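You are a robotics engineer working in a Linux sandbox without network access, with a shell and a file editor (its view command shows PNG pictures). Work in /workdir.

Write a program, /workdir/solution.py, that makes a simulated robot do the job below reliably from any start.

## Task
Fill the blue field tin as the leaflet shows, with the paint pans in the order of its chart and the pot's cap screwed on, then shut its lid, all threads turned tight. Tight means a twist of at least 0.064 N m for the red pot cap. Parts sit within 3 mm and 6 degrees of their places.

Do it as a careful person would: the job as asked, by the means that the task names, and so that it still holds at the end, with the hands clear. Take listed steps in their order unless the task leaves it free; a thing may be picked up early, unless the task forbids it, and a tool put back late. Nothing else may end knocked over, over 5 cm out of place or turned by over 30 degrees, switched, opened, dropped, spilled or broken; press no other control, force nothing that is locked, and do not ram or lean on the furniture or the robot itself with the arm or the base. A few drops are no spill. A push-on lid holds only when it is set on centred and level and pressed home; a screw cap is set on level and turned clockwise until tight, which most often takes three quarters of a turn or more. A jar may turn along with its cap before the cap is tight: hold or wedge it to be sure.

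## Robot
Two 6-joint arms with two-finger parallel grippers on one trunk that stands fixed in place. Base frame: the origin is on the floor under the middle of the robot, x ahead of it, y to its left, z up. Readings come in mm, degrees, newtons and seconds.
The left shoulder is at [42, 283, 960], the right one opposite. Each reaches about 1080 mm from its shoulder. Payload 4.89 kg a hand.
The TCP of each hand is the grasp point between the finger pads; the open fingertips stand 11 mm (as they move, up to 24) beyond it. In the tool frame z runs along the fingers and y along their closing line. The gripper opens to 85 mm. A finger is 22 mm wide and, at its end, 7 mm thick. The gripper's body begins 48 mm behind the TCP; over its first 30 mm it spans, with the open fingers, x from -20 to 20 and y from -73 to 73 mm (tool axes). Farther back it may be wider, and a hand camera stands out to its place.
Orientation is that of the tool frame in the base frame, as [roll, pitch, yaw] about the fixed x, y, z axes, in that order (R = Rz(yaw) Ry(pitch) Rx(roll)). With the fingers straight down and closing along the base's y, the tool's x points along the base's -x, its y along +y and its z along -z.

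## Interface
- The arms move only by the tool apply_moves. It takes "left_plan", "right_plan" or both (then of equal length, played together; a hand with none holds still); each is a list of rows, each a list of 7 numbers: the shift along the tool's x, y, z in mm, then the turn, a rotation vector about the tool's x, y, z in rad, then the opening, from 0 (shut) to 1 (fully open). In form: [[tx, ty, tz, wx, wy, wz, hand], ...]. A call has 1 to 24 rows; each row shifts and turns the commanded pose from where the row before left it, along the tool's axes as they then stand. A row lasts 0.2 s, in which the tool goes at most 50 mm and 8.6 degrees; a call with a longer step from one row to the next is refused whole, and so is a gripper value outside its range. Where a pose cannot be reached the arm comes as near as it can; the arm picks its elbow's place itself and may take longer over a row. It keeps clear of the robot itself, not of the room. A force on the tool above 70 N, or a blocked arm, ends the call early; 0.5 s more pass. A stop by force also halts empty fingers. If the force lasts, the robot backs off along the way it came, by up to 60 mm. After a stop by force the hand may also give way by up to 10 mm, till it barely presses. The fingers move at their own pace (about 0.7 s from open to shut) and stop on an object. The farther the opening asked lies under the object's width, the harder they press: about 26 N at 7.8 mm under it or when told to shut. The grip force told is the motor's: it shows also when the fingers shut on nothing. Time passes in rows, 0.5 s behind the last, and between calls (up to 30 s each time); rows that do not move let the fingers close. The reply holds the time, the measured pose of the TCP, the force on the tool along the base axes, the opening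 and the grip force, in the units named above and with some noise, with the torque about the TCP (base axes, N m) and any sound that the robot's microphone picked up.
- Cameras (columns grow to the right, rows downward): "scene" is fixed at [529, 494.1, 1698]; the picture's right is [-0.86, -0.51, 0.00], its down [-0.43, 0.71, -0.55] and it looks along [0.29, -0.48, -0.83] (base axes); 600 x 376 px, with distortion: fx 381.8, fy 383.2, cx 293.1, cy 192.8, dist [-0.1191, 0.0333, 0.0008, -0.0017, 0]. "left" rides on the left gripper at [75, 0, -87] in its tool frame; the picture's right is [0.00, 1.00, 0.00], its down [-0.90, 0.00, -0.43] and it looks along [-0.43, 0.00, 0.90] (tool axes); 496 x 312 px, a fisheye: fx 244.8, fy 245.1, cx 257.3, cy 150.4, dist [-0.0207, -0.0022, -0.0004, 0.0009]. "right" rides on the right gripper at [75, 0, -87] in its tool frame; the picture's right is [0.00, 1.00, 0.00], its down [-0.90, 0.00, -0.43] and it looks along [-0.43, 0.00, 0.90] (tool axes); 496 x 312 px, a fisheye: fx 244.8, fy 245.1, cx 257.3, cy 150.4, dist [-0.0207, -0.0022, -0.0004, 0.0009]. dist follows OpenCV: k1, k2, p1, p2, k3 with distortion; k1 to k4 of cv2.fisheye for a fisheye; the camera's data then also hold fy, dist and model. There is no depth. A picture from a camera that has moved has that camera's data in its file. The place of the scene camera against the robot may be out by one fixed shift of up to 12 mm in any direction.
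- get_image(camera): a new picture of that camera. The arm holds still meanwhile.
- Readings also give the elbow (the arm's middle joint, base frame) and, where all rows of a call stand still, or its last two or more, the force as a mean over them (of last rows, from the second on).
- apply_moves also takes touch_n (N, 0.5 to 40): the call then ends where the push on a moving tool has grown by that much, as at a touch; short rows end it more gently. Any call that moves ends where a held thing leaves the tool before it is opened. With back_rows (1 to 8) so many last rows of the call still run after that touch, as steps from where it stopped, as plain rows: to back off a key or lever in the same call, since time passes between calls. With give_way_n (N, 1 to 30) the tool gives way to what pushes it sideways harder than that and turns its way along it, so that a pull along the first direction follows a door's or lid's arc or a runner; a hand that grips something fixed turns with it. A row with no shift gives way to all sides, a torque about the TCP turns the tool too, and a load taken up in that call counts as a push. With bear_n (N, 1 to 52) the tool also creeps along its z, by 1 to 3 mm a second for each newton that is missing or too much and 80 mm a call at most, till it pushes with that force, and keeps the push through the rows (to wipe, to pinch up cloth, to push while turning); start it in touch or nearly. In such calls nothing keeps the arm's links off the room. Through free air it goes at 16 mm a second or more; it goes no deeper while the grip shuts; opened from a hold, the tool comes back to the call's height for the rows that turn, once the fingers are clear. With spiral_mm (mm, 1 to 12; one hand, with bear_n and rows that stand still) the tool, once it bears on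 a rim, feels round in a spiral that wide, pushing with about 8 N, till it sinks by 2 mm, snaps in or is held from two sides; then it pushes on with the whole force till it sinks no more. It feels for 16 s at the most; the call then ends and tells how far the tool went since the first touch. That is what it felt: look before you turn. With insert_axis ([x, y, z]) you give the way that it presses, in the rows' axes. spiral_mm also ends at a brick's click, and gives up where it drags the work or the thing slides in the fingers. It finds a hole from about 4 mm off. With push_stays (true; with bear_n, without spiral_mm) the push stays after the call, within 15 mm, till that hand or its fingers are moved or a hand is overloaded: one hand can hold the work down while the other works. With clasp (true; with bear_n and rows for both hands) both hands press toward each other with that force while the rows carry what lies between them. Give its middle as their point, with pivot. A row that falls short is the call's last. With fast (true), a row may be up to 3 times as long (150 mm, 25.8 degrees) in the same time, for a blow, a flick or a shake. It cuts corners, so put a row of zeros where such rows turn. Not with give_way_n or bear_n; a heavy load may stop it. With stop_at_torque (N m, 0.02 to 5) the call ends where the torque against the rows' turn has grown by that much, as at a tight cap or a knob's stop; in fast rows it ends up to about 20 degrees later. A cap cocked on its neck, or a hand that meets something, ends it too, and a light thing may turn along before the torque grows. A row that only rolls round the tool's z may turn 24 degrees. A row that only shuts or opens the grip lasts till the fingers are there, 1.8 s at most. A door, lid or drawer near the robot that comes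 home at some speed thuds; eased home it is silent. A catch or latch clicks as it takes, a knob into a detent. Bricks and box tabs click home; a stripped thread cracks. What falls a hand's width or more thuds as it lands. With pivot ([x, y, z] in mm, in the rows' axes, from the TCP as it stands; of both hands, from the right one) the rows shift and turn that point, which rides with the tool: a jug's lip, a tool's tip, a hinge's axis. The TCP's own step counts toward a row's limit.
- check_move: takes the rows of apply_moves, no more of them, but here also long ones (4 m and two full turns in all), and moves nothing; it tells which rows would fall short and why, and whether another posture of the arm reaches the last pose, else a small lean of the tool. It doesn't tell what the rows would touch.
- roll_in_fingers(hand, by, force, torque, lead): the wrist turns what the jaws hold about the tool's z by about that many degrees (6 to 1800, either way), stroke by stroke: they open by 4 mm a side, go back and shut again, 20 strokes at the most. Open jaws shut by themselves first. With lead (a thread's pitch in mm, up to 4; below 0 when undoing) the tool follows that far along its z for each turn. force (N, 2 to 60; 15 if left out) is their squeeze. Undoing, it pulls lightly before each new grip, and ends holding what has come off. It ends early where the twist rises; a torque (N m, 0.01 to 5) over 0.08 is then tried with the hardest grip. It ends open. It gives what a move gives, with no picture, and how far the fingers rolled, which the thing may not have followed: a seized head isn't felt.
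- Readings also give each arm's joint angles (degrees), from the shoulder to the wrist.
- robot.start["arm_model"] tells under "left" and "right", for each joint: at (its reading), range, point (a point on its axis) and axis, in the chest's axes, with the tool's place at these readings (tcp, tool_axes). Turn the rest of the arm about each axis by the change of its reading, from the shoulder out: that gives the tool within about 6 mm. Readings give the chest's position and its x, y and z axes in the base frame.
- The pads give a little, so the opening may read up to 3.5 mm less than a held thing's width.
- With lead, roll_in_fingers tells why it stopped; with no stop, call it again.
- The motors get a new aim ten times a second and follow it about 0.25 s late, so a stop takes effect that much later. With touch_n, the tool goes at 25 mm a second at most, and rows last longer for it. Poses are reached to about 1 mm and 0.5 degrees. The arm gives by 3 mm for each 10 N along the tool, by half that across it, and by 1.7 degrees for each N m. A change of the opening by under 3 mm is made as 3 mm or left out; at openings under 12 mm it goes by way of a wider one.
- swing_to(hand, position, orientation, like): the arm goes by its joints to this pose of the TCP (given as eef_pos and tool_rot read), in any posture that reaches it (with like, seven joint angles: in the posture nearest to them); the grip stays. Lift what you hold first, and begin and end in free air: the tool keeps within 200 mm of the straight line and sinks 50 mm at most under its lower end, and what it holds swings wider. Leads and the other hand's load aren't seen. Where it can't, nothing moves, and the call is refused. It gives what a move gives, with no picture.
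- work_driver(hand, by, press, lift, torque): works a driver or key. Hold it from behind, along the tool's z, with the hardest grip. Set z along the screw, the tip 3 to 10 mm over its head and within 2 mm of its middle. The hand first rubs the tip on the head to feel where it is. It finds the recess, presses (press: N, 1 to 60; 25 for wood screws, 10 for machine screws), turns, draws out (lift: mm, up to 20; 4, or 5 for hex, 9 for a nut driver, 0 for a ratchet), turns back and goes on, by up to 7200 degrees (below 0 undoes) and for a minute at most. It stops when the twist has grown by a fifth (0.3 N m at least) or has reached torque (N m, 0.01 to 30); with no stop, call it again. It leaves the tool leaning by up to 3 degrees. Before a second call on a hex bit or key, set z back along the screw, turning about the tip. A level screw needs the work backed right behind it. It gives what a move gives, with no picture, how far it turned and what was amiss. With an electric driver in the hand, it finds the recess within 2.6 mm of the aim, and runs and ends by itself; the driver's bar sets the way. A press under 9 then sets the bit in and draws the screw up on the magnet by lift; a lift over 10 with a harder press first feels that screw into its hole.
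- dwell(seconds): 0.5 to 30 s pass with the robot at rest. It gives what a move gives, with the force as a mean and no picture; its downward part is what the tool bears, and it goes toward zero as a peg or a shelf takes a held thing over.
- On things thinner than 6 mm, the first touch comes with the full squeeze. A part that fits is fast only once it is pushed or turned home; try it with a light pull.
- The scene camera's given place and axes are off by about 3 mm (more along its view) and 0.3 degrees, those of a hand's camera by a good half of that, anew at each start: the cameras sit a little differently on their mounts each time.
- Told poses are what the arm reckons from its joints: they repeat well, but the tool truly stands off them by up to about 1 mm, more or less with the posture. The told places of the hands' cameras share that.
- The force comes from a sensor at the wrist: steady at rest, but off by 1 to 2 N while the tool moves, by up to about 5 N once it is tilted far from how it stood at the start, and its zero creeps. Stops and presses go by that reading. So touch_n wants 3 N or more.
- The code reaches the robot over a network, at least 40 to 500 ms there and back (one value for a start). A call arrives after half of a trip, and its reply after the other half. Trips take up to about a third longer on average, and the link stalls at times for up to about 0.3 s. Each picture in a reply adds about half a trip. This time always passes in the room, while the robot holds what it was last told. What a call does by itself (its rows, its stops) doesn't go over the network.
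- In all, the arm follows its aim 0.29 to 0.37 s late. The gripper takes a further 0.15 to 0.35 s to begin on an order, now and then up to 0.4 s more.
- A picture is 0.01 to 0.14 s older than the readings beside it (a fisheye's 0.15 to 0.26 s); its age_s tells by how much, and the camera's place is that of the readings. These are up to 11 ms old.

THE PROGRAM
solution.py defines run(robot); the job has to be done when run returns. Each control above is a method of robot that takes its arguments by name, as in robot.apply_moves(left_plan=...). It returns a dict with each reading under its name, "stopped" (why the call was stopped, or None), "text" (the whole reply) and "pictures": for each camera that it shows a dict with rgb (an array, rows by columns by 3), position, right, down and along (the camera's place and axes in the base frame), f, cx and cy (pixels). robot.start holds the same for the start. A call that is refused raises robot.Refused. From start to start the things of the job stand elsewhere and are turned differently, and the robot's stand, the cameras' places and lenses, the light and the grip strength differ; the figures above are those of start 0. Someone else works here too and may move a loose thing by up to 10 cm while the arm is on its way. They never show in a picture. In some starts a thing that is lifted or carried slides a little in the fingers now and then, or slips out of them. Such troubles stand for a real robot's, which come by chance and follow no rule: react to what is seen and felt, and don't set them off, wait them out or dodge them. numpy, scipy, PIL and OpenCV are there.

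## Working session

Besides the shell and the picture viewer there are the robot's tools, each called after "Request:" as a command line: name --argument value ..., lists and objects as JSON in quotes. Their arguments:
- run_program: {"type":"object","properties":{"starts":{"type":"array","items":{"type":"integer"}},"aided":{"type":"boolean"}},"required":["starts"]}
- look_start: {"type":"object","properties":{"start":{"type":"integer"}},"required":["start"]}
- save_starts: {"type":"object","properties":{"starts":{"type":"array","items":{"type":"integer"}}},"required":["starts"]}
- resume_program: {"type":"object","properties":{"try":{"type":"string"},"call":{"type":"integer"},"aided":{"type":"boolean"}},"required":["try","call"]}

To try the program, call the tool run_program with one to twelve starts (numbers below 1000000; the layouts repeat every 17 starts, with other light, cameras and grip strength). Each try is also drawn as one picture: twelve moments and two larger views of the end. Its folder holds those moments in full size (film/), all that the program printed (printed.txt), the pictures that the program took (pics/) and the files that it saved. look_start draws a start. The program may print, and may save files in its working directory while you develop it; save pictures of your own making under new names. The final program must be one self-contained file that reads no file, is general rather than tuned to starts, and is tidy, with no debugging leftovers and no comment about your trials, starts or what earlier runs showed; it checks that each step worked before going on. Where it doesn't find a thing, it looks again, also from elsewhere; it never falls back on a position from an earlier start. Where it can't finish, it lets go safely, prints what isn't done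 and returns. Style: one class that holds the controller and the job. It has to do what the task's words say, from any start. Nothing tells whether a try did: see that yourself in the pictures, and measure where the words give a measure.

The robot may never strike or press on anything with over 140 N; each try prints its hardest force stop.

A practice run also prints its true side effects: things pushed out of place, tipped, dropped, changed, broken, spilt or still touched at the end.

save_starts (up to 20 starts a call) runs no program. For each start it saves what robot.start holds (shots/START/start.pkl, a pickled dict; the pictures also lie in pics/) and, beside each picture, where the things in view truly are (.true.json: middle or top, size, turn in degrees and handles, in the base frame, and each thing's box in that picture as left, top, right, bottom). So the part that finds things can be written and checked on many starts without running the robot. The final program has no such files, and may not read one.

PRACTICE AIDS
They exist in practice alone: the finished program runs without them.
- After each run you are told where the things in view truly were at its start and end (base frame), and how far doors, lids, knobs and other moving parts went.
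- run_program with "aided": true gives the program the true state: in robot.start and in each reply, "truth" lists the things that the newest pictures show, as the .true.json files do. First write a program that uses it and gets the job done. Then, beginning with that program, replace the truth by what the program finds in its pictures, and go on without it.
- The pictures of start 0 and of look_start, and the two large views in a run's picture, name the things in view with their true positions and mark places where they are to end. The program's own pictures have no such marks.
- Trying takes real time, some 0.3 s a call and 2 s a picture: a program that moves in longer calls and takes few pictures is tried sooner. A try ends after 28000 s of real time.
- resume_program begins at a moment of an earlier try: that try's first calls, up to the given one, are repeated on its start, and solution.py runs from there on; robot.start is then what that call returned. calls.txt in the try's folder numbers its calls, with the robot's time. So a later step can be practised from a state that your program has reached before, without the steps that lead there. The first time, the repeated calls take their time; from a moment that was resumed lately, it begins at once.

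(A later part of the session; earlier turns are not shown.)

```bash
cd /workdir; sed -n 360,702p src/core.py
```

```text
def lid_boxes(T):
    return [box(-124, -1, -116.5, 116.5, 19.5, 22.5, T), box(-124, -1, 113, 116.5, 0, 22.5, T),
            box(-124, -1, -116.5, -113, 0, 22.5, T), box(-127, -120, -116.5, 116.5, -4, 22.5, T),
            box(-4.5, 1.5, -116.5, 116.5, -1.5, 22.5, T)]


def brush_edges():
    along_x = pose([0, 0, 5.5], turn(Y, 90))
    rows = []
    for z0, z1, colour in ((-20, 80, BLUE), (-76, -40, WHITE)):
        barrel = solid(circle(5.5), z0, z1, colour, 5, 0)
        rows.append(barrel[barrel[:, 5] > 0.5])
    for z, way, colour in ((85, 1, BLUE), (-20, -1, BLUE), (-40, 1, WHITE)):
        point, tangent, out = loop(circle(5.5), z, 2, 0)
        rows.append(edge_rows(point, tangent, way * Z, out, 0 * Z, colour))
    return placed(along_x, np.vstack(rows))


def sponge_top():
    """The rim of the sponge's top: against what lies behind it or, where a side shows, against that side's shade."""
    point, tangent, out = loop(rectangle(16.1, 11.2), 6.8, 2, 2)
    steep = out - 0.15 * Z
    return np.vstack([edge_rows(point, tangent, out, -steep, 0 * Z, YELLOW),
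                      edge_rows(point, tangent, out, steep, 0 * Z, BRIGHT)])


ON_SIDE, ON_END, UPSIDE_DOWN = turn(X, 90), turn(Y, 90), turn(X, 180)
UPRIGHT, TOPPLED = [np.eye(3)], [ON_SIDE, ON_SIDE.T]


def make_kind(size, turns, attitudes, reach_down, press, *edges, seated=None, leeway=(2.6, 5)):
    """A kind of part. Its frame lies in its middle, with x along its length. `turns` is how often it looks the same in
    one turn about z (0 if round), `attitudes` are the ways it can lie other than upright, `reach_down` is how far
    below its middle the fingertips go and `press` is the push that takes it into its place. There it is measured by
    the edges `seated` and may seem off by `leeway` (mm, degrees)."""
    half = np.array(size) / 2
    edges = placed(pose(-half[2] * Z), np.vstack(edges))
    return SimpleNamespace(size=2 * half, turns=turns, attitudes=attitudes, reach_down=reach_down, press=press,
                           edges=edges, seated=edges if seated is None else seated, leeway=leeway,
                           box=box(*np.c_[-half, half].ravel()),
                           alike=[pose(rotation=turn(Z, a)) for a in range(0, 360, 360 // (turns or 24))])


PAINT_EDGES = patch(rectangle(13.75, 8.25), 12.5, -WHITE)
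KINDS = {
    "pan": make_kind((30, 19, 13), 2, (ON_SIDE, ON_END, UPSIDE_DOWN), 0.3, 15,
                     PAINT_EDGES, solid(rectangle(15.1, 9.6), 0.8, 13, WHITE)),
    "sponge": make_kind((32, 22, 16), 2, (ON_SIDE, ON_END), 1.5, 3,
                        solid(rectangle(16, 11), 1.6, 14.4, YELLOW, 2, 2), seated=sponge_top(), leeway=(1.3, 2.4)),
    "dish": make_kind((36, 36, 14), 0, (), 0.8, 12,
                      solid(circle(18.1), 0.8, 14, WHITE), patch(circle(15.3), 14, -WHITE)),
    "pot": make_kind((32, 32, 24), 4, (ON_SIDE,), 5.5, 15,
                     solid(rectangle(16.1, 16.1), 0.6, 15.6, BLUE, 2, 2), patch(circle(8.75), 24, -BRIGHT)),
    "cap": make_kind((28, 28, 12), 0, (ON_SIDE,), 2.0, 10, solid(circle(14), 0.3, 11.7, RED)),
    "brush": make_kind((170, 11, 11), 1, (), 2.5, 10, brush_edges()),
}
MAT_THICKNESS, LEAFLET_WIDTH = 8.0, 440.0


def boxes_of(things):
    return np.reshape([moved_boxes(t.pose, KINDS[t.kind].box) for t in things], (-1, 15))


def half_height(kind, rotation):
    half, up = KINDS[kind].size / 2, np.abs(rotation[2])
    return half @ up if KINDS[kind].turns else half[2] * up[2] + half[0] * np.hypot(*up[:2])


def mat_colour(view, mat, blocks):
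    """The mat's colour in a view, which serves as that view's grey card; None if too little of it shows."""
    xs, ys = (np.arange(6 - h, h - 6, 6.0) for h in mat.half)
    points = grid(mat.pose, xs, ys, 0)
    image, valid = seen_at(view, points, blocks)
    valid &= np.linalg.norm(points - view.camera[:3, 3], axis=2) < 1.5 * (view.camera[2, 3] - mat.pose[2, 3])
    return np.percentile(image[valid], 60, axis=0)[:3] if valid.sum() > 40 else None


def tint(ratio):
    return np.linalg.norm(ratio - ratio.mean(-1, keepdims=True), axis=-1)


def find_mat(views, tin, blocks):
    """The middle of the mat's top and its half sizes."""
    xs, ys = np.arange(-250, 350, 2.0), np.arange(-600, 600, 2.0)
    points = grid(tin, xs, ys, 0)
    votes = np.zeros(points.shape[:2])
    for view in views:
        image, valid = seen_at(view, points, blocks)
        ratio = cv2.blur(image[..., :3], (3, 3)) / view.mat
        like = (tint(ratio) < 0.09) & (np.abs(ratio.mean(2) - 1) < 0.33)
        votes += valid * (like - 0.5) / np.square(points - view.camera[:3, 3]).sum(2) ** 2
    labels, _ = ndimage.label(ndimage.binary_opening(votes > 0, np.ones((9, 9))))
    beside = np.unique(labels[np.abs(xs) < 50][:, np.abs(ys) < 200])
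    cells = 2 * np.argwhere(np.isin(labels, beside[beside > 0])) + [xs[0], ys[0]]
    boxes = []
    for angle in np.arange(-15, 15, 0.5):
        low, high = np.percentile(cells @ turn(Z, angle)[:2, :2], [1, 99], axis=0)
        boxes.append((np.prod(high - low), angle, (low + high) / 2, (high - low) / 2))
    _, angle, middle, half = min(boxes, key=lambda b: b[0])
    rough = tin @ pose(rotation=turn(Z, angle)) @ pose([*middle, 0])
    rim, limits = patch(rectangle(*(half + [3, 6])), 0, BRIGHT, 6, 10), []
    for way in (X, Y, -X, -Y):
        side = placed(rough, rim[rim[:, 6:9] @ way > 0.9])
        found = [match(view, side, 8, blocks) for view in views]
        point, normal, offset, trust = map(np.concatenate, zip(*found))
        places = (apply(inverse(rough), point) @ way + offset / (normal @ rough[:3, :3] @ way))[trust > 0.9]
        limits.append(np.median(places) if len(places) > 8 else np.abs(way[:2]) @ half)
    ahead, behind = np.reshape(limits, (2, 2))
    return area_at(rough, *(ahead - behind) / 2, *(ahead + behind) / 2)


def area_at(T, x, y, half_x, half_y):
    return SimpleNamespace(pose=T @ pose([x, y, 0]), half=np.array([half_x, half_y]))


def over_edge(area, points):
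    """How far points lie outside an area, such as the mat (below 0 inside)."""
    return (np.abs(apply(inverse(area.pose), points)[..., :2]) - area.half).max(-1)


def on_level(view, points, z):
    """Where the lines of sight through the points meet the height z."""
    eye = view.camera[:3, 3]
    return eye + (points - eye) * ((z - eye[2]) / (points[..., 2] - eye[2]))[..., None]


def stand_out(view, mat, points, blocks):
    """Maps of the places where something stands out from the mat or from the dark table."""
    image, valid = seen_at(view, points, blocks)
    ratio = image[..., :3] / view.mat
    light, outside = ratio.mean(2), over_edge(mat, on_level(view, points, mat.pose[2, 3]))
    coloured = (tint(ratio) > 0.13) & (ratio.max(2) > 0.55)
    bare = valid & (outside < -4) & ~coloured & (np.abs(light - 1.05) < 0.2)
    ground = (cv2.GaussianBlur(light * bare, (0, 0), 20) + 1e-3) / (cv2.GaussianBlur(1.0 * bare, (0, 0), 20) + 1e-3)
    ridge = cv2.morphologyEx(light, cv2.MORPH_TOPHAT, np.ones((7, 7)))
    painted = coloured | ((outside < -4) & (light < 0.5))
    bright = painted | (light > 1.1 * ground) | ((ridge > 0.1) & (light > 0.9))
    for found in (bright | ((outside > 4) & (light > 0.6)), bright, painted):
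        found = ndimage.binary_fill_holes(ndimage.binary_closing(found & valid, np.ones((3, 3))))
        yield ndimage.binary_opening(found, np.ones((5, 5)))


def spot_of(view, points):
    """The middle, direction and size of a level patch of points."""
    middle, (a, b), angle = cv2.minAreaRect(points[:, :2].astype(np.float32))
    return SimpleNamespace(view=view, point=np.array([*middle, points[0, 2]]), yaw=angle + 90 * (a < b),
                           length=max(a, b), width=min(a, b))


def spots(view, mat, area, blocks):
    """The patches in an area that may be parts."""
    points = grid(area.pose, *(np.arange(-h, h, 1.25) for h in area.half), 6)
    for found in stand_out(view, mat, points, blocks):
        labels, count = ndimage.label(found)
        for k in range(1, count + 1):
            yield spot_of(view, points[labels == k])


def guesses(kind, spot, mat):
    """Poses in which a part could be lying at a spot: flat, toppled, or slanting over the mat's edge."""
    local = apply(inverse(mat.pose), spot.point)[:2]
    axis = np.argmax(np.abs(local) - mat.half)
    outside, outward = over_edge(mat, spot.point), mat.pose[:3, axis] * np.sign(local[axis])
    levels = [0] if outside < 4 else [0, -MAT_THICKNESS] if outside < 10 else [-MAT_THICKNESS]
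    upright = [turn(Z, spot.yaw + a) for a in range(0, 360 // (KINDS[kind].turns or 8), 45)]
    toppled = [turn(Z, spot.yaw + a) @ R for R in KINDS[kind].attitudes for a in range(0, 360, 90)]
    lying = list(itertools.product(upright + toppled, levels))
    if -10 < outside < 28:
        lying += [(turn(np.cross(Z, outward), a) @ R, -MAT_THICKNESS) for R in upright for a in (18, 36)]
    for R, level in lying:
        yield pose(on_level(spot.view, spot.point, mat.pose[2, 3] + level + half_height(kind, R)), R)


def brush_guesses(spot, mat):
    for yaw, back, level in itertools.product((0, 180), (0, 22, 32), (11.5, 5.5, -2.5)):
        R = turn(Z, spot.yaw + yaw)
        yield pose(on_level(spot.view, spot.point, mat.pose[2, 3] + level) - back * R[:, 0], R)


def new_spot(before, after):
    """The patch in which the tin's contents differ most between two records from the same places, or None."""
    xs, ys = np.arange(-66, 67, 1.0), np.arange(-120, 121, 1.0)
    points, changes = grid(after.tin, xs, ys, 16), []
    for old, new in zip(before.views, after.views):
        (a, was_seen), (b, is_seen) = seen_at(old, grid(before.tin, xs, ys, 16)), seen_at(new, points)
        change, valid = (b - a)[..., :3] / np.median(a), was_seen & is_seen
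        change -= (a[..., :3] / np.median(a)) * (np.median((b / (a + 1))[valid, :3], axis=0) - 1)
        changes.append(np.where(valid, ndimage.median_filter(np.abs(change).max(2), 7), np.inf))
    change = np.nan_to_num(np.min(changes, axis=0), posinf=0)
    labels, count = ndimage.label(ndimage.binary_closing(change > max(0.1, 0.3 * change.max()), np.ones((9, 9))))
    weights = ndimage.sum(change, labels, np.arange(count + 1))[1:]
    return spot_of(after.views[0], points[labels == weights.argmax() + 1]) if count and weights.max() > 12 else None


def fallen_guesses(kind, spot):
    """Poses in which a part could be lying at a spot in the tin, where it may lean on anything."""
    if kind == "brush":
        return [pose(spot.point, turn(Z, spot.yaw + yaw)) @ pose([along, 0, up])
                for yaw in (0, 180) for along in range(-40, 41, 8) for up in (0, 6)]
    turns = [turn(Z, yaw) @ turn(axis, tilt) for yaw in range(0, 360, 30) for axis in (X, Y)
             for tilt in range(0, 181, 30) if axis is X or tilt % 180 and KINDS[kind].turns == 2]
    return [pose(spot.point + shift, R) for R in turns for shift in itertools.product((-6, 0, 6), repeat=3)]


def colour_at(view, points, normal, blocks=()):
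    """The colour of a small flat area relative to the mat's, and a weight for how well the view shows it."""
    sight = view.camera[:3, 3] - points.mean((0, 1))
    image, valid = seen_at(view, points, blocks)
    if view.mat is None or valid.mean() < 0.6:
        return np.zeros(3), 0.0
    weight = max(0, unit(sight) @ normal - 0.3) * (150 / np.linalg.norm(sight)) ** 2
    return np.median(image[valid][:, :3], axis=0) / view.mat, weight


def face_colour(T, z, facing, views, blocks=()):
    """The colour round the point z on the z axis of T, or None where no view shows it."""
    points = grid(T, np.linspace(-6, 6, 5), np.linspace(-4, 4, 5), z)
    colours, weights = zip(*(colour_at(view, points, facing * T[:3, 2], blocks) for view in views))
    return np.average(colours, axis=0, weights=weights) if sum(weights) > 0.03 else None


def paint_of(T, views, blocks):
    """The colour of a pan's paint; None where it is turned away from the light or not in view."""
    return face_colour(T, 6, 1, views, blocks) if tilt_of(T) < 48 else None


def colour_gap(paint, swatch):
    """How unlike a pan's paint is to a swatch of the chart; paint shines a little."""
    if paint is None:
        return 2.5
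    swatch = swatch + 0.09
    return np.hypot(np.linalg.norm(unit(paint) - unit(swatch)) / 0.07, np.log(paint.sum() / swatch.sum()) / 0.2)


def recognise(kind, starts, views, blocks, freedom=1):
    """The best fit of a kind of part from among several rough poses; `freedom` loosens their height and tilt."""
    edges = KINDS[kind].edges

    def rated(found):
        tilt = tilt_of(found.pose)
        if tilt > 60:
            found.evidence -= tilt / 18
            base = face_colour(found.pose, -6, -1, views, blocks) if kind == "pan" else None
            if base is not None and (tint(base) > 0.15 or base.mean() < (1.07 if tilt > 140 else 0.8)):
                found.evidence -= 40
        return found

    rough = [rated(fit(edges, T, views, [4, 4, freedom, 3 * freedom, 3 * freedom, 12], (4, 2.5, 1.5), blocks))
             for T in starts]
    rough.sort(key=lambda f: f.evidence)
    found = max((rated(fit(edges, f.pose, views, [3, 3, 2, 5, 5, 8], (2, 1.5, 1, 1), blocks)) for f in rough[-3:]),
                key=lambda f: f.evidence)
    found.kind, found.paint = kind, paint_of(found.pose, views, blocks)
    return found


def rests(kind, T, mat):
    """The ways in which a part at about this pose can be lying: each a pose, and whether that is flat."""
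    R, outside = T[:3, :3], over_edge(mat, T[:3, 3])
    up = np.argmax(np.abs(R[2]))
    up = R[:, up] * np.sign(R[2, up])
    slant = np.degrees(np.arccos(min(1, up[2])))
    level = turn(unit(np.cross(up, Z)), slant) @ R
    corners = np.array(list(itertools.product((-0.5, 0.5), repeat=3))) * KINDS[kind].size
    overlap = -over_edge(mat, apply(T, corners)).min()
    for rotation, ground, possible in ((level, 0, slant < 25 and outside < 5),
                                       (level, -MAT_THICKNESS, slant < 25 and outside > 5 and overlap < 8),
                                       (R, -MAT_THICKNESS, slant > 5 and outside > -3 and overlap > -2)):
        if possible:
            yield pose([*T[:2, 3], mat.pose[2, 3] + ground + half_height(kind, rotation)], rotation), rotation is level


def leaflet_boxes(views, mat, blocks):
    """Boxes for the leaflet, whose white foot shows on the slope behind the mat where the lid does not hide it."""
    slope = mat.pose @ pose([mat.half[0] + 16, 0, -MAT_THICKNESS], turn(Y, -52))
    ys = np.arange(-600, 600, 10.0)
    points = grid(slope, np.arange(4, 20, 3.0), ys, 0)
    white = np.zeros(len(ys), bool)
    for view in views:
        image, valid = seen_at(view, points, blocks)
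        white |= (valid & (image[..., 3] > view.mat.mean())).mean(0) > 0.7
    ys = ys[ndimage.binary_opening(white, np.ones(5))]
    if not len(ys):
        return []
    outer = ys[np.abs(ys).argmax()]
    return [box(-5, 320, outer + 20 * np.sign(outer), outer - LEAFLET_WIDTH * np.sign(outer), -60, 5, slope)]


def tin_boxes(lid):
    walls = [box(58.4 * s, 61.3 * s, -116.2, 116.2, 0, WALL_TOP) for s in (1, -1)]
    walls += [box(-61.3, 61.3, 113.5 * s, 116.2 * s, 0, WALL_TOP) for s in (1, -1)]
    cradles = [box(-9.5, 9.5, y - 2.5, y + 2.5, 0, 23.5) for y in (61.9, -38.3)]
    return np.array([box(-59, 59, -114, 114, 0, CELL_TOP), *walls, *cradles, *lid_boxes(lid_pose(lid))])


POT_PLACE = (29, -87.3)
THREAD = 4.0


def make_slots():
    """The places in the tin, in the leaflet's order."""
    def slot(name, kind, x, y, bottom=FLOOR, yaw=0):
        return SimpleNamespace(name=name, kind=kind, thing=None, swatch=None,
                               pose=pose([x, y, bottom + KINDS[kind].size[2] / 2], turn(Z, yaw)))

    pans = [slot(f"paint pan {k + 1}", "pan", 27.05 if k < 6 else -27.05, 12.15 + 22.62 * (2.5 - k % 6))
            for k in range(12)]
    return pans + [slot("sponge", "sponge", -30, 98.7), slot("dish", "dish", -29.6, -87.3),
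                   slot("pot", "pot", *POT_PLACE), slot("cap", "cap", *POT_PLACE, 24.5),
                   slot("brush", "brush", 0, 12, 14.8, 90)]


def grasps(kind, crosswise):
    """Ways to hold a part: a cost, the tool's pose in the part's frame and the width between the fingers."""
    k = KINDS[kind]
    axes = [1] if kind == "brush" else [0, 1] if crosswise and k.turns == 2 else [0]
    shifts = (0, 4, -4, 8, -8, 10, -10) if k.turns else (0,)
    for axis, flip, lean, shift, depth in itertools.product(
            axes, (0, 180) if kind == "brush" else (0,), range(-180, 180, 10), shifts, (0, -2, 2)):
        width = k.size[axis]
        tips = pose(-k.reach_down * Z, turn(Z, 90 - 90 * axis + flip) @ turn(Y, lean) @ DOWN)
        yield 0.3 * abs(shift) + abs(depth), tips @ pose([shift, 0, depth - fingertip(width)]), width


def lean_of(T):
    return np.degrees(np.arccos(np.clip(-T[2, 2], -1, 1)))


def backed_off(T, distance):
    return shifted(T, -distance * T[:3, 2])


def lid_hold(degrees, drawn, side, facing):
    """The hand's pose in the tin's frame with one side of the lid between the jaws. With `drawn` at 1 the upper
    finger lies against the lid, at 0 the lower one; near the end the lid slides off the lower finger's tip."""
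    lid, depth = lid_pose(degrees), np.interp(degrees, (4, 11, 22), (2, 10, 18))
    along = turn(X, -55 * side) @ -Z
    upper = unit(np.cross(along, lid[:3, 0])) * side
    closing = -upper * side * facing
    edge = apply(lid, [-105, 116.5 * side, 22.5 * drawn])
    return pose(edge + upper * LID_JAWS * (0.5 - drawn) - along * (fingertip(LID_JAWS) - depth),
                np.c_[np.cross(closing, along), closing, along])
```

```bash
cd /workdir; cat my/b6.py; echo ----; cat my/o8.py; echo ---; cat my/o3.py; echo ---; cat my/ed.py; echo; cat my/t.py; cat my/n.sh; ls runs | tail -30
```

```text
import sys; sys.path.insert(0,'my')
from t import *
import glob,re
E=KINDS['brush'].edges; ends=np.abs(E[:,3])<0.5
D=[]
for r in sorted(glob.glob('runs/02[79]*')+glob.glob('runs/031*')):
    N=open(r+'/notes.txt').read().split('\n'); k=[i for i,x in enumerate(N) if 'check brush' in x]
    if not k: continue
    c=N[k[0]]; p=[x for x in N[:k[0]] if 'pressed' in x][-1]; pz=float(re.findall(r'\[([^\]]*)\]',p)[1].split()[2]); py=float(re.findall(r'\[([^\]]*)\]',p)[1].split()[1])
    L=LOG(r); n=int(re.search(r'p(\d+)',c).group(1)); ax=float(re.findall(r'\[([^\]]*)\]',c)[0].split()[0])
    v=L[n-2]; H=v.l['held']; flip=np.sign(H[0,0]); out=[]
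    for sz in (.5,2):
        f=fit(E,v.tool@H,[v],[2,.4,sz,.5,3,1],(5,3,2,1.5,1,1),axes=v.tool[:3,:3]); out.append((inverse(v.tool)@f.pose)[[0,2],3])
    print(r[5:].ljust(12),v.l['h'],'flip',flip,'axial %.1f'%ax,'dz %.1f'%pz,'dy %.1f'%py,H[[0,2],3],out,'pitch %.1f'%np.degrees(H[2,0]))
    D.append((flip,ax,pz,py))
D=np.array(D); 
for f in (1,-1):
    d=D[D[:,0]==f]; print(f,len(d),np.polyfit(d[:,2],d[:,1],1),np.corrcoef(d[:,2],d[:,1])[0,1])
----
import sys; sys.path.insert(0,'my')
from o3 import *
j=state('runs/031_start103/state/574.pkl')
print(j.tin[:3,3],yaw_of(j.tin), j.mat.pose[:3,3], j.mat.half)
def spare(a,T):
    w=j.wrist(a,T); return round(812-np.linalg.norm(np.cross(w.joint[:3,3]-a.shoulder,w.joint[:3,1]))),round(w.roll)
for a in j.arms.values():
    print(a.name,'pre',spare(a,backed_off(j.hold_for(a,LID_OPEN,.5),55)),[spare(a,j.hold_for(a,d,.5)) for d in (118,100,80,60,40,22,4)])
    T=backed_off(j.hold_for(a,LID_OPEN,.5),55)
    print(gap(j.hand_boxes(a,T,gripper_boxes(48)),j.obstacles()), [round(gap(j.hand_boxes(a,j.hold_for(a,d,.5),gripper_boxes(48)),np.vstack(j.fixtures))) for d in (118,100,80,60,40,22,4)])
---
import sys; sys.path.insert(0,'my')
from off import *
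def state(path):
    j=Packer.__new__(Packer); vars(j).update(pickle.load(open(path,'rb'))); j.note=lambda *a:None; return j
def chain(j,slot):
    t=j.part_for(slot)
    for k in range(4):
        t0=time.time()
        try: p=j.choose_plan(t,slot)
        except Setback as e: print(slot.name,'FAIL',e,'%.0fs'%(time.time()-t0)); return
        print(slot.name,t.pose[:3,3].round(),p.arm.name,p.direct,'cost %.1f'%p.cost,'lean %.0f %.0f'%(lean_of(t.pose@p.turned@p.grip),lean_of(p.goal@p.grip)),p.goal[:3,3].round(),round(yaw_of(p.goal)),'%.1fs'%(time.time()-t0))
        if p.direct: slot.thing=t; t.pose=p.goal; return
        R=turn(Z,yaw_of(p.goal)); t.pose=pose([*p.goal[:2,3],j.mat.pose[2,3]+half_height(t.kind,R)],R); t.flat=True
if __name__=='__main__':
    j=state('runs/027_start62/state/250.pkl')
    for s in j.slots[6:]: chain(j,s)
    j=state('runs/027_start63/state/297.pkl')
    for s in j.slots[10:12]: chain(j,s)
---
import re
def replace_def(path, name, new, method=False):
    s=open(path).read(); ind='    ' if method else ''
    m=re.search(r'^%sdef %s\(.*?(?=^\n*(?:%s)(?:def |class |# ----|[A-Z_]+(?:, [A-Z_]+)* = )|\Z)'%(ind,name,ind+'|' if method else ''),s,re.S|re.M) if False else None
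    i=s.index('\n%sdef %s('%(ind,name))+1
    lines=s[i:].split('\n'); n=1
    while n<len(lines) and (lines[n]=='' or lines[n].startswith(ind+' ')): n+=1
    while lines[n-1]=='': n-=1
    j=i+len('\n'.join(lines[:n]))
    open(path,'w').write(s[:i]+new.strip('\n')+s[j:])
def core(name,new): replace_def('src/core.py',name,new)
def job(name,new): replace_def('src/job.py',name,new,True)
def sub(path,a,b,n=1):
    path='src/%s.py'%path; s=open(path).read(); assert s.count(a)>=1,a; assert n==0 or s.count(a)==n,(s.count(a),a); open(path,'w').write(s.replace(a,b))

import sys,pickle,json; sys.path.insert(0,'src')
from core import *
def V(run,n,mount=np.eye(4),w=None):
    d=pickle.load(open(f'{run}/{n}.pkl','rb'))
    p=d["pic"]; told=pose(p["position"],np.array([p["right"],p["down"],p["along"]]).T)
    return make_view(p,told@inverse(NOM),w or d.get("w",36),mount)
def overlay(v,edges,k=3,mask=None,win=None,reach=1.5):
    im=cv2.resize(v.rgb[:,:,::-1],None,fx=k,fy=k,interpolation=cv2.INTER_CUBIC)
    m=match(v,edges,reach,mask or ())
    if len(m[0]):
        for p,o,t in zip(project(v,m[0]),m[2],m[3]):
            c=(0,255,0) if t>.5 and abs(o)<.8 else (0,0,255) if t>.5 else (255,0,255)
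            cv2.circle(im,tuple(np.round(((p+.5)*k-.5)*4).astype(int)),4,c,-1,shift=2)
    if win is not None:
        u=project(v,win[0]); r=win[1]; im=np.pad(im,((r*k,r*k),(r*k,r*k),(0,0)))
        u=np.clip(u,0,[495,311]); a,b=int(u[0]*k),int(u[1]*k); im=im[b:b+2*r*k,a:a+2*r*k]
    return im
def tile(ims,n):
    ims=list(ims)
    while len(ims)%n: ims.append(np.zeros_like(ims[0]))
    return np.vstack([np.hstack(ims[i:i+n]) for i in range(0,len(ims),n)])
np.set_printoptions(precision=2,suppress=True,linewidth=200)
NOM=pose([75,0,-87],turn(Y,-25.5)@turn(Z,90))
CAL=pickle.load(open('my/cal.pkl','rb'))
TINE=np.vstack([hollow(rectangle(58.4,113.5),4,13.4,WHITE,5,8),(lambda o:o[o[:,0]<60])(solid(rectangle(61.3,116.2),0.8,13.4,-WHITE,5,8))])
def rect(v,T,xr,yr,z,res):
    x,y=np.meshgrid(np.arange(xr[1],xr[0],-res),np.arange(yr[1],yr[0],-res),indexing='ij')
    u=project(v,apply(T,np.stack([x,y,0*x+z],-1))).astype(np.float32)
    return cv2.remap(v.rgb.astype(np.float32),u[...,0],u[...,1],cv2.INTER_CUBIC),sample(v.mask,u)
def ticks(im,xr,yr,res,step=10):
    im=np.ascontiguousarray(np.clip(im,0,255).astype(np.uint8)[:,:,::-1])
    for y in range(-500,500,step):
        for x in range(-500,500,step):
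            u,v=int(round((yr[1]-y)/res)),int(round((xr[1]-x)/res))
            if 0<=u<im.shape[1] and 0<=v<im.shape[0]:
                im[max(v-1,0):v+2,u]=im[v,max(u-1,0):u+2]=(0,0,255)
                if v<step/res: cv2.putText(im,str(y),(u-10,12),0,.4,(0,200,255),1)
                if u<step/res: cv2.putText(im,str(x),(2,v+4),0,.4,(0,200,255),1)
    return im
def bundle(edges_of,x,sd,items,reaches=(3,2,1.5,1,1,1),show=False):
    """items: list of (view, mask); edges_of(x,i) gives world edges for item i"""
    x0=np.array(x,float); x=x0.copy(); sd=np.array(sd,float)
    for reach in reaches:
        Js,os,ts=[],[],[]
        for i,(v,m) in enumerate(items):
            E=edges_of(x,i); r=match(v,E,reach,v.mask if m is None else m)
            if r is None: continue
            p,n,o,t=r; idx=np.array([np.argmin(np.abs(E[:,:3]-a).sum(1)) for a in p])
            J=np.stack([(n*(edges_of(x+1e-4*e,i)[idx,:3]-p)).sum(1)/1e-4 for e in np.eye(len(x))],1)
            Js.append(J); os.append(o); ts.append(t)
        J,o,t=np.vstack(Js),np.concatenate(os),np.concatenate(ts); d=0*x
        for _ in range(4):
            w=t/(1+((o-J@d)/reach)**2)**2; H=(J.T*w)@J+np.diag(1/sd**2); d=np.linalg.solve(H,J.T@(w*o)-(x-x0)/sd**2)
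        x=x+d
        if show: print(reach,x,np.median(np.abs(o-J@d)))
    return x,np.sqrt(np.diag(np.linalg.inv(H))),np.median(np.abs(o-J@d))
def tin_views():
    views=[]
    for key,(T,M) in CAL.items():
        h='left' if key.endswith('left') else 'right'; run=key[:-len(h)]
        names=[f'tin{k}' for k in (0,1,2,3,4,5,6,7,8,9,10,11,12,13)] if '004' in key else [f'{h}_tin{k}' for k in range(3)]
        for n in names:
            v=V(run,n,M,85 if '004' in key else None); T2,s=fit(TINE,T,[v],[.3,.1,.01,.01,.01,.1],(1,1)); views.append((v,T2))
    return views

def load(run):
    D=pickle.load(open(run+'/data.pkl','rb')); out=[]; T={}
    for l in D['log']:
        a=D['arms'][l['h']]; v=make_view(l['pic'],camera_pose(l['pic'])@inverse(a['mount']),l['w'],a['error']); v.h=l['h']; v.tag=l['tag']; v.truth=l['truth']; v.log=l; out.append(v)
        for t in l['truth'] or []: T[t['name']]=t
    for t in D['truth'] or []: T.setdefault(t['name'],t)
    return out,D['arms'],T

def LOG(run):
    import glob
    run=glob.glob(f'runs/{run}*')[0] if not run.startswith('runs') else run
    out=[]
    for l in pickle.load(open(run+'/log.pkl','rb')):
        v=make_view(l['pic'],camera_pose(l['pic'])@inverse(l['mount']),l['w'],l['error']); v.l=l; out.append(v)
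        v.mat=l['mat'] and mat_colour(v,l['mat'],np.vstack([moved_boxes(l["tin"],tin_boxes(l.get("lid",118)))]+[moved_boxes(P,KINDS[k].box) for k,P,h in l['things']]))
    return out
def show(v,k=2,tin=False,win=None,things=True):
    l=v.l; E=[placed(v.tool@l['held'] if held else T,KINDS[kind].edges) for kind,T,held in l['things']] if things else []
    if tin: E.append(placed(l['tin'],TIN_EDGES))
    if not E: E=[placed(pose([0,0,9000]),TIN_EDGES)]
    return overlay(v,np.vstack(E),k,win=win)
grep -v "found\|colour gap\|SAVED" runs/$1*/notes.txt | sed 's/stopped in row//; s/the commanded pose.*//' | cut -c1-${2:-170}
027_start64
027_start65
027_start66
027_start67
027_start69
027_start70
028_start0
029_start68
029_start71
029_start73
029_start75
029_start76
029_start77
029_start79
029_start80
029_start82
029_start96
030_start79
031_start103
031_start104
031_start105
031_start106
031_start108
031_start110
031_start112
031_start113
031_start115
031_start117
031_start118
031_start130
```

```bash
cd /workdir; for r in runs/031_*; do echo $r; awk '/PLAN brush/{p=1} p' $r/notes.txt | grep -E 'PLAN|gripped|held|pressed|check brush|SETBACK|close look|tin ' | cut -c1-170 | head -16; done
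```

```text
runs/031_start103
 550  1148 p125 PLAN brush left True 2.90 flat [ -0.2  -0.3   0.  -89.9] [ -0.    0.    0.  -83.3] 25.00 [ 0.   0.  23.9]
 553  1159 p126 close look 0.87 flat 0.31 [ 0.4  0.4  1.1  0.1 -0.5  0.1]
 558  1168 p126 gripped 10.50 15.70 [-0.3  0.4 -0.2 -0.3  0.2  0.3]
 560  1170 p127 held 0.79 [-1.   1.  -0.1 -0.  -0.5 -0.1]
 562  1176 p128 held 0.81 [-0.   0.1 -0.1  0.   0.1 -0.1]
 562  1176 p128 tin 0.90 [0.8 0.8 0.6]
 568  1188 p128 pressed [ 1.  -0.2 -0.1] [ 0.9 -0.4 -0.2] [-0.4  1.7  9.4] [8. 2. 0.] -82.96
 574  1197 p130 tin 0.80 [ 0.1 -0.2 -0.1]
 574  1197 p130 check brush 0.84 [ 0.5  0.4 -0.  -0.  -0.   0.1]
 577  1206 p131 tin 0.88 [-0.8 -1.3 -0.5]
 577  1206 p131 SETBACK the right hand has no free way
 580  1216 p132 tin 0.87 [-0.1  0.1 -0. ]
 580  1216 p132 SETBACK the right hand has no free way
 583  1225 p133 tin 0.88 [-0.  -0.1 -0. ]
runs/031_start104
 505  1005 p111 PLAN brush left True 2.94 flat [-0.2  0.3  0.  89.7] [-0.  -0.   0.  89.9] 25.00 [ 0.   0.  23.9]
 508  1015 p112 close look 0.90 flat 1.07 [-0.1 -0.6 -0.3  0.   0.8  0.1]
 513  1025 p112 gripped 10.90 15.60 [-0.1 -0.  -0.   0.1  0.3  0.1]
 515  1027 p113 held 0.87 [-1.   1.  -0.1 -0.  -0.8 -0.1]
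 517  1031 p114 held 0.88 [ 0.   0.1 -0.1 -0.   0.1  0. ]
 517  1031 p114 tin 0.87 [ 1.4 -0.3 -0.2]
 523  1042 p114 pressed [ 0.4 -0.4  4. ] [-1.   0.2 -0.9] [-5.   0.6 10. ] [10. 14.  6.] 89.63
 529  1052 p116 tin 0.79 [ 1.1  0.2 -0. ]
 529  1052 p116 check brush 0.85 [-0.9 -0.3 -0.2 -0.   0.  -0.1]
 532  1061 p117 tin 0.84 [-1.4 -0.3 -0. ]
runs/031_start105
 572  1111 p136 PLAN brush left True 3.03 flat [-0.7 -1.1  0.  89.6] [-0.  -0.   0.  90.2] 25.00 [ 0.   0.  23.9]
 575  1121 p137 close look 0.87 flat 1.46 [0.6 0.4 0.1 0.  0.3 0.3]
 580  1128 p137 gripped 10.80 14.30 [ 0.3  0.5  0.1  0.  -0.6  0. ]
 582  1130 p138 held 0.85 [ 0.2  0.8 -0.1 -0.  -0.  -0.1]
 584  1134 p139 held 0.86 [ 0.1  0.2 -0.1 -0.   0.2 -0. ]
 584  1134 p139 tin 0.86 [0.6 1.2 0.1]
 589  1143 p139 pressed [ 0.3 -0.1  3.3] [-1.  -0.5 -1.7] [-6.1  1.  11.4] [-8. 12.  9.] 90.14
 595  1151 p141 tin 0.77 [ 0.3 -0.2  0.1]
 595  1151 p141 check brush 0.83 [-0.5 -0.2 -0.2 -0.   0.   0. ]
 597  1155 p142 tin 0.86 [-0.4 -0.8  0. ]
runs/031_start106
 489   888 p113 PLAN brush left True 2.94 flat [ -0.3  -0.3   0.  -90.1] [  0.   -0.    0.  -89.8] 25.00 [ 0.   0.  23.9]
 492   897 p114 close look 0.87 flat 0.50 [-0.  -0.5  0.3  0.  -0.7  0.1]
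 497   905 p114 gripped 10.00 21.00 [ 0.4 -0.  -0.5 -0.2  0.1  0.1]
 499   906 p115 held 0.82 [ 1.1 -0.6 -0.2  0.  -0.5 -0.3]
 501   911 p116 held 0.81 [-0.  -0.2 -0.1  0.   0.1  0.1]
 501   911 p116 tin 0.89 [-1.4 -0.9  0.1]
 507   921 p116 pressed [-0.6 -0.2  0.5] [-0.2 -0.3  0.1] [-5.6  1.3  9.1] [ 6.  5. -3.] -89.93
 513   929 p118 tin 0.84 [ 0.2 -0.1 -0.1]
 513   929 p118 check brush 0.86 [-1.4 -0.1 -0.2 -0.  -0.   0. ]
 516   937 p119 tin 0.91 [ 0.8  0.6 -0.1]
runs/031_start108
 631  1207 p139 PLAN brush left True 3.00 flat [-0.9  0.2  0.  89.4] [ 0.  -0.   0.  90.5] 25.00 [ 0.   0.  23.9]
 634  1216 p140 close look 0.88 flat 0.78 [ 0.7 -0.7  0.   0.  -0.2  0.6]
 639  1223 p140 gripped 10.70 31.20 [ 0.   0.3  0.1 -0.2  0.1 -0.1]
 641  1224 p141 held 0.87 [ 0.3  1.2 -0.1 -0.  -0.5  0.1]
 643  1228 p142 held 0.87 [ 0.1  0.1 -0.2 -0.   0.1 -0.1]
 643  1228 p142 tin 0.88 [ 0.7 -0.1 -0.1]
 649  1238 p142 pressed [-0.  -0.8  2.9] [-0.  -0.8  2.4] [-4.2  0.2  7.4] [-8.  7. -1.] 90.42
 656  1248 p142 pressed [-1.4  0.   0.2] [-1.1  0.  -1.7] [-3.5  0.5 10.5] [-6. 14.  9.] 90.42
 662  1255 p144 tin 0.80 [0.7 0.1 0. ]
 662  1255 p144 check brush 0.86 [-0.3 -0.3 -0.5 -0.   0.   0. ]
 664  1259 p145 tin 0.87 [ 0.3 -0.1  0. ]
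runs/031_start110
 608  1175 p131 PLAN brush left True 2.98 flat [ -0.5  -0.6   0.  -90.1] [ -0.    0.    0.  -89.6] 25.00 [ 0.   0.  23.9]
 611  1185 p132 close look 0.87 flat 0.60 [-0.3  0.6  1.2  0.  -0.4  0.3]
 615  1191 p132 gripped 9.90 16.00 [-0.2  0.6 -0.7 -0.3  0.3  0. ]
 616      REPLY left joints allow a turn about the tool's z of: [90.0, -260.0] | stopped in row 3 (left hand): the held thing left the tool; the commanded pose is now the
 616  1192 p132 SETBACK the left hand did not get through: stopped in row 3 (left hand): the held thing left the tool; the commanded pose is now the measured one
 619  1199 p133 tin 0.87 [-0.8 -1.4  0.3]
 629  1216 p138 PLAN brush left True 2.94 flat [ -0.2   0.3   0.  -90.2] [ -0.    0.    0.  -89.4] 25.00 [ 0.   0.  23.9]
 631  1230 p139 close look 0.86 flat 0.56 [ 0.   0.3  0.3  0.1 -0.6  0. ]
 634  1234 p139 gripped 9.90 16.70 [ 0.2  1.  -0.5 -0.1 -0.1  0.1]
 636  1236 p140 held 0.82 [ 1.8 -0.2  0.3  0.   0.2 -0.2]
 638  1241 p141 held 0.83 [-0.  -0.   0.2  0.  -0.3  0.1]
 638  1241 p141 tin 0.84 [-0.2  0.2  0.1]
 642  1248 p141 SETBACK the brush has slipped out of the fingers
 648  1261 p143 tin 0.76 [ 0.8  1.2 -0.2]
 656  1282 p146 tin 0.86 [-0.7 -0.8  0.2]
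 665  1301 p150 tin 0.85 [ 0.4  0.6 -0.2]
runs/031_start112
 487   873 p113 PLAN brush left True 2.96 flat [-0.5  0.3  0.  90. ] [-0. -0.  0. 90.] 25.00 [ 0.   0.  23.9]
 490   883 p114 close look 0.89 flat 0.92 [0.1 0.2 0.  0.1 0.3 0.2]
 494   888 p114 gripped 10.90 21.90 [-0.3  0.1  0.2 -0.2  0.3 -0.1]
 496   890 p115 held 0.86 [ 0.5  0.6 -0.1 -0.  -0.6 -0.2]
 498   894 p116 held 0.85 [ 0.1  0.  -0.1 -0.   0.2  0.1]
 498   894 p116 tin 0.89 [-0.2  1.   0.3]
 504   905 p116 pressed [-0.6 -0.5 -1.1] [-0.4 -0.6 -2.4] [-1.   0.9  7.4] [2. 9. 8.] 90.18
 510   912 p118 tin 0.78 [-0.  -0.1  0. ]
 510   912 p118 check brush 0.81 [-0.2  0.1 -0.3 -0.   0.9 -0.1]
 513   921 p119 tin 0.78 [ 0.6 -1.7 -0.4]
runs/031_start113
1060  2059 p239 PLAN brush left True 3.01 flat [-1.  -0.3  0.  89.2] [ -0.    0.    0.  -90.4] 25.00 [ 0.   0.  23.9]
1064  2072 p240 close look 0.88 flat 0.87 [ 0.8 -0.4 -0.2 -0.  -0.2  0.6]
1069  2081 p240 gripped 10.90 20.60 [-0.2  0.2 -0.7 -0.1  0.2 -0.1]
1071  2083 p241 held 0.85 [-1.3  0.2 -0.2 -0.  -0.8 -0. ]
1074  2092 p242 held 0.81 [ 0.2 -0.1 -0.1  0.   0.3 -0.1]
1074  2092 p242 tin 0.86 [-1.3  0.  -0.2]
1080  2103 p242 pressed [-0.5 -0.4 -1.4] [-0.4 -0.4 -1.9] [-4.1 -0.2 10.6] [3. 6. 3.] -90.62
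1086  2112 p244 tin 0.76 [-0.1  0.  -0. ]
1086  2112 p244 check brush 0.80 [-2.3 -0.   0.1  0.   0.9 -0.1]
1091  2126 p245 tin 0.79 [ 0.7 -0.4  0.2]
runs/031_start115
 559  1055 p133 PLAN brush left True 2.99 flat [-0.4 -0.8  0.  89.7] [ 0.  -0.   0.  89.9] 25.00 [ 0.   0.  23.9]
 562  1064 p134 close look 0.88 flat 1.04 [-0.   0.2 -0.4  0.1  0.3  0.2]
 567  1072 p134 gripped 10.90 18.50 [ 0.6 -0.1  0.1 -0.3  0.2  0.4]
 569  1074 p135 held 0.83 [ 0.9  1.4 -0.1 -0.  -0.6 -0.2]
 571  1078 p136 held 0.87 [ 0.1  0.2 -0.1 -0.   0.2 -0. ]
 571  1078 p136 tin 0.89 [-0.8  1.7 -0.1]
 577  1088 p136 pressed [-0.8 -0.2  0.6] [-0.7 -0.5 -1. ] [-6.4  2.1 10.9] [ 2. 11.  3.] 89.60
 583  1096 p138 tin 0.77 [ 0.6 -0.5  0. ]
 583  1096 p138 check brush 0.84 [ 0.7  0.1 -0.1 -0.   0.   0. ]
 586  1104 p139 tin 0.89 [ 0.5 -1.7  0.1]
runs/031_start117
runs/031_start118
 491   918 p112 PLAN brush left True 2.95 flat [-0.5  0.1  0.  89.6] [-0.  -0.   0.  89.9] 25.00 [ 0.   0.  23.9]
 494   927 p113 close look 0.89 flat 0.84 [ 1.2  0.   0.4 -0.1  0.3  0.1]
 499   934 p113 gripped 10.80 16.10 [ 0.4 -0.1  0.1 -0.4 -0.   0.1]
 501   936 p114 held 0.88 [-0.1 -0.8 -0.1  0.  -0.1  0.1]
 503   941 p115 held 0.86 [ 0.1 -0.2 -0.1  0.   0.3  0.2]
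 503   941 p115 tin 0.88 [-0.3 -0.7 -0.2]
 509   952 p115 pressed [ 0.7  0.5 -0.9] [ 0.6  0.4 -1. ] [-0.2  1.5 10.9] [5. 3. 2.] 90.02
 515   960 p117 tin 0.74 [ 0.3 -0.2  0.1]
 515   960 p117 check brush 0.80 [-1.   0.5  0.4  0.   0.9 -0.1]
 518   969 p118 tin 0.87 [0.  0.5 0.2]
runs/031_start130
 763  1702 p175 PLAN brush left True 7.77 flat [  9.6  -1.5   0.  -90. ] [-10.    0.2   0.   89.1] 25.00 [-7.6  0.  24. ]
 765  1707 p176 close look 0.89 flat 1.54 [-0.2  0.4 -0.1 -0.  -0.2  0.2]
 769  1714 p176 gripped 10.80 12.20 [-0.  -0.1  0.2 -0.3  0.1  0.1]
 771  1716 p177 held 0.85 [-1.2  0.6 -0.5 -0.  -0.8  0.1]
 774  1724 p178 held 0.85 [-0.   0.1 -0.2 -0.   0.1 -0. ]
 774  1724 p178 tin 0.84 [-0.4 -0.3  0. ]
 780  1735 p178 pressed [-1.1  0.1 -0.5] [-1.   0.2 -0.5] [-1.7  0.9  7.6] [1. 5. 1.] 89.19
 786  1745 p180 tin 0.76 [-0.1 -0.  -0. ]
 786  1745 p180 check brush 0.86 [-0.8  0.3  0.1 -0.  -0.  -0. ]
 791  1760 p181 tin 0.76 [ 0.9 -0.2  0.1]
```

```bash
cd /workdir; cat my/off.py; python my/b6.py
```

```text
import sys,pickle,time,glob; sys.path.insert(0,'.')
from solution import *
def load(path):
    j=Packer.__new__(Packer); vars(j).update(pickle.load(open(path,'rb'))); j.lid=getattr(j,'lid',118.0); j.doubts=[]; j.holder=None
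    slope=j.mat.pose@pose([j.mat.half[0]+16,0,-8],turn(Y,-52)); j.leaflet=[box(-5,320,480,20,-60,5,slope)]; j.fixtures[2]=j.leaflet[0]
    def go(arm,*path,**k):
        arm.aim=arm.tool=path[-1]; arm.width=arm.opening; j.paths.append(len(path))
    def play(arm,poses,**k):
        arm.aim=arm.tool=poses[-1]; arm.width=arm.opening; bad=[i for i,T in enumerate(poses) if not j.reaches(arm,T)]
        if bad: print('UNREACHABLE',bad)
    j.play=play; j.track_tin=lambda *a:True
    j.paths=[]; j.go=go; j.look=lambda arm:None; j.note=lambda *a:None
    return j
def thing(j,kind,x,y,yaw,tilt=0,z=None):
    R=turn(Y,tilt)@turn(Z,yaw); lv=0 if x<150 else -8
    return SimpleNamespace(kind=kind,pose=j.tin@pose([x,y,lv+half_height(kind,R)],R),flat=tilt==0,paint=None,support=1)
def attempt(j,t,slot):
    j.things.append(t); t0=time.time()
    try:
        p=j.choose_plan(t,slot); T=t.pose@p.turned@p.grip
        out='%s direct %s cost %.1f lean %s yaw %.0f w %.0f goal lean %.0f'%(p.arm.name,p.direct,p.cost,lean_and_yaw(T)[0].round(),lean_and_yaw(T)[1],p.width,lean_of(p.goal@p.grip))
        a=p.arm; a.aim=a.tool=j.waiting_pose(a); a.opening=p.opening; j.paths=[]
        j.travel(a,backed_off(T,45)); a.aim=shifted(T,35*Z); a.load=t; a.held=inverse(p.grip); a.width=a.opening=p.width
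        try: j.travel(a,shifted(p.goal@p.grip,34*Z))
        finally: a.load=None
        out+=' paths %s'%j.paths
    except Setback as e: out=locals().get('out','')+' FAIL '+str(e)
    j.things=[x for x in j.things if x is not t]; return out+' (%.0fs)'%(time.time()-t0)
if __name__=='__main__':
    j=load('runs/021_start37/state/252.pkl')
    for a in j.arms.values(): a.aim=a.tool=j.waiting_pose(a)
    j.take_stock=lambda *a:None
    look=j.look_from
    def lf(a,T,*k):
        look(a,T,*k); print(a.name,apply(inverse(j.tin),a.aim[:3,3]).round(),lean_of(a.aim).round(),apply(inverse(j.tin),(a.aim@a.mount)[:3,3]).round(),j.paths[-1])
    j.look_from=lf
    j.search_behind()
    print(attempt(j,thing(j,'pan',165,-37,110,33),j.slots[5]))
    for yaw in (0,45): print(attempt(j,thing(j,'pan',180,-10,yaw,0),j.slots[5]))
    print(attempt(j,thing(j,'pan',120,50,30,0),j.slots[5]),j.holder.name); j.search_behind()
    j.open_lid()
    j=load('runs/021_start42/state/190.pkl'); j.things=[t for t in j.things if over_edge(j.behind_lid(),t.pose[:3,3])>0]
    for a in j.arms.values(): a.aim=a.tool=j.waiting_pose(a)
    print(attempt(j,thing(j,'pan',160,-134,63,23),j.slots[5]),bool(j.holder)); print(attempt(j,thing(j,'cap',160,-78,0,24),j.slots[4]),bool(j.holder))
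027_start61  left flip -1.0 axial 0.4 dz -0.4 dy -0.8 [ 1.26 23.97] [array([ 1.39, 23.93]), array([ 1.43, 23.78])] pitch -0.1
027_start63  left flip 1.0 axial -1.4 dz -0.2 dy -0.4 [ 1.3  23.34] [array([ 1.24, 23.36]), array([ 1.26, 23.37])] pitch 0.2
027_start64  left flip -1.0 axial -2.3 dz -1.8 dy 0.1 [-1.78 23.49] [array([-1.72, 23.38]), array([-1.49, 22.96])] pitch -0.3
027_start66  left flip 1.0 axial -0.6 dz 0.0 dy -0.1 [ 0.27 23.41] [array([ 0.26, 23.32]), array([ 0.24, 23.32])] pitch 0.4
027_start67  left flip -1.0 axial -0.1 dz -1.1 dy 0.1 [ 0.85 23.73] [array([ 0.91, 23.67]), array([ 1.1, 23.3])] pitch -0.4
027_start69  left flip -1.0 axial -1.6 dz -0.5 dy -0.1 [-1.31 23.32] [array([-1.27, 23.22]), array([-0.99, 22.66])] pitch 1.2
027_start70  left flip -1.0 axial 1.7 dz -0.7 dy 0.1 [ 1.46 23.71] [array([ 1.56, 23.6 ]), array([ 1.74, 23.18])] pitch -0.2
029_start68  left flip -1.0 axial -1.8 dz -0.9 dy 0.1 [-1.31 23.93] [array([-1.28, 23.86]), array([-1.1 , 23.59])] pitch 0.2
029_start71  left flip -1.0 axial -1.7 dz -1.3 dy -0.1 [-1.05 23.98] [array([-0.9, 23.9]), array([-0.63, 23.42])] pitch 0.7
029_start73  left flip -1.0 axial 1.0 dz -1.3 dy 0.1 [ 1.59 24.41] [array([ 1.77, 24.36]), array([ 1.87, 24.09])] pitch 0.2
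029_start75  left flip 1.0 axial 0.2 dz -0.5 dy -0.2 [-0.19 23.48] [array([-0.26, 23.48]), array([-0.26, 23.61])] pitch 0.2
029_start76  left flip -1.0 axial -2.7 dz -2.1 dy 0.1 [-2.14 23.92] [array([-2.02, 23.86]), array([-1.76, 23.4 ])] pitch -0.7
029_start77  left flip 1.0 axial -1.2 dz -0.5 dy -0.5 [ 0.78 24.02] [array([ 0.75, 23.97]), array([ 0.79, 23.88])] pitch 0.3
029_start80  left flip -1.0 axial -1.4 dz -0.8 dy -0.0 [-1.99 24.28] [array([-1.91, 24.13]), array([-1.56, 23.44])] pitch -0.2
029_start82  left flip 1.0 axial -1.7 dz 0.0 dy -0.2 [ 1.56 23.3 ] [array([ 1.55, 23.31]), array([ 1.54, 23.34])] pitch -0.3
029_start96  left flip 1.0 axial 1.8 dz -0.5 dy -0.3 [ 0.34 23.08] [array([ 0.86, 22.63]), array([ 1.  , 22.36])] pitch 9.7
031_start103 left flip 1.0 axial 0.5 dz -0.2 dy -0.4 [-0.77 23.98] [array([-0.78, 23.92]), array([-0.8 , 23.89])] pitch 0.5
031_start104 left flip -1.0 axial -0.9 dz -0.9 dy 0.2 [-0.96 23.88] [array([-0.93, 23.83]), array([-0.81, 23.61])] pitch -0.8
031_start105 left flip -1.0 axial -0.5 dz -1.7 dy -0.5 [-0.06 23.72] [array([ 0.05, 23.62]), array([ 0.34, 23.11])] pitch -0.0
031_start106 left flip 1.0 axial -1.4 dz 0.1 dy -0.3 [ 0.74 24.2 ] [array([ 0.74, 24.14]), array([ 0.75, 24.12])] pitch 0.5
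031_start108 left flip -1.0 axial -0.3 dz -1.7 dy 0.0 [ 0.26 23.74] [array([ 0.38, 23.59]), array([ 0.76, 22.88])] pitch -0.5
031_start112 left flip -1.0 axial -0.2 dz -2.4 dy -0.6 [ 0.83 23.56] [array([ 0.95, 23.43]), array([ 1.31, 22.76])] pitch -0.6
031_start113 left flip -1.0 axial -2.3 dz -1.9 dy -0.4 [-1.17 24.4 ] [array([-1.01, 24.3 ]), array([-0.72, 23.75])] pitch -0.8
031_start115 left flip -1.0 axial 0.7 dz -1.0 dy -0.5 [ 0.36 23.69] [array([ 0.49, 23.55]), array([ 0.81, 22.94])] pitch -0.6
031_start118 left flip -1.0 axial -1.0 dz -1.0 dy 0.4 [-0.58 23.75] [array([-0.46, 23.67]), array([-0.29, 23.35])] pitch -0.1
031_start130 left flip 1.0 axial -0.8 dz -0.5 dy 0.2 [-8.68 23.31] [array([-8.7 , 23.15]), array([-8.68, 23.07])] pitch 10.7
1 9 [-2.26 -1.09] -0.49618245487409046
-1 17 [0.73 0.16] 0.3347164753789064
```

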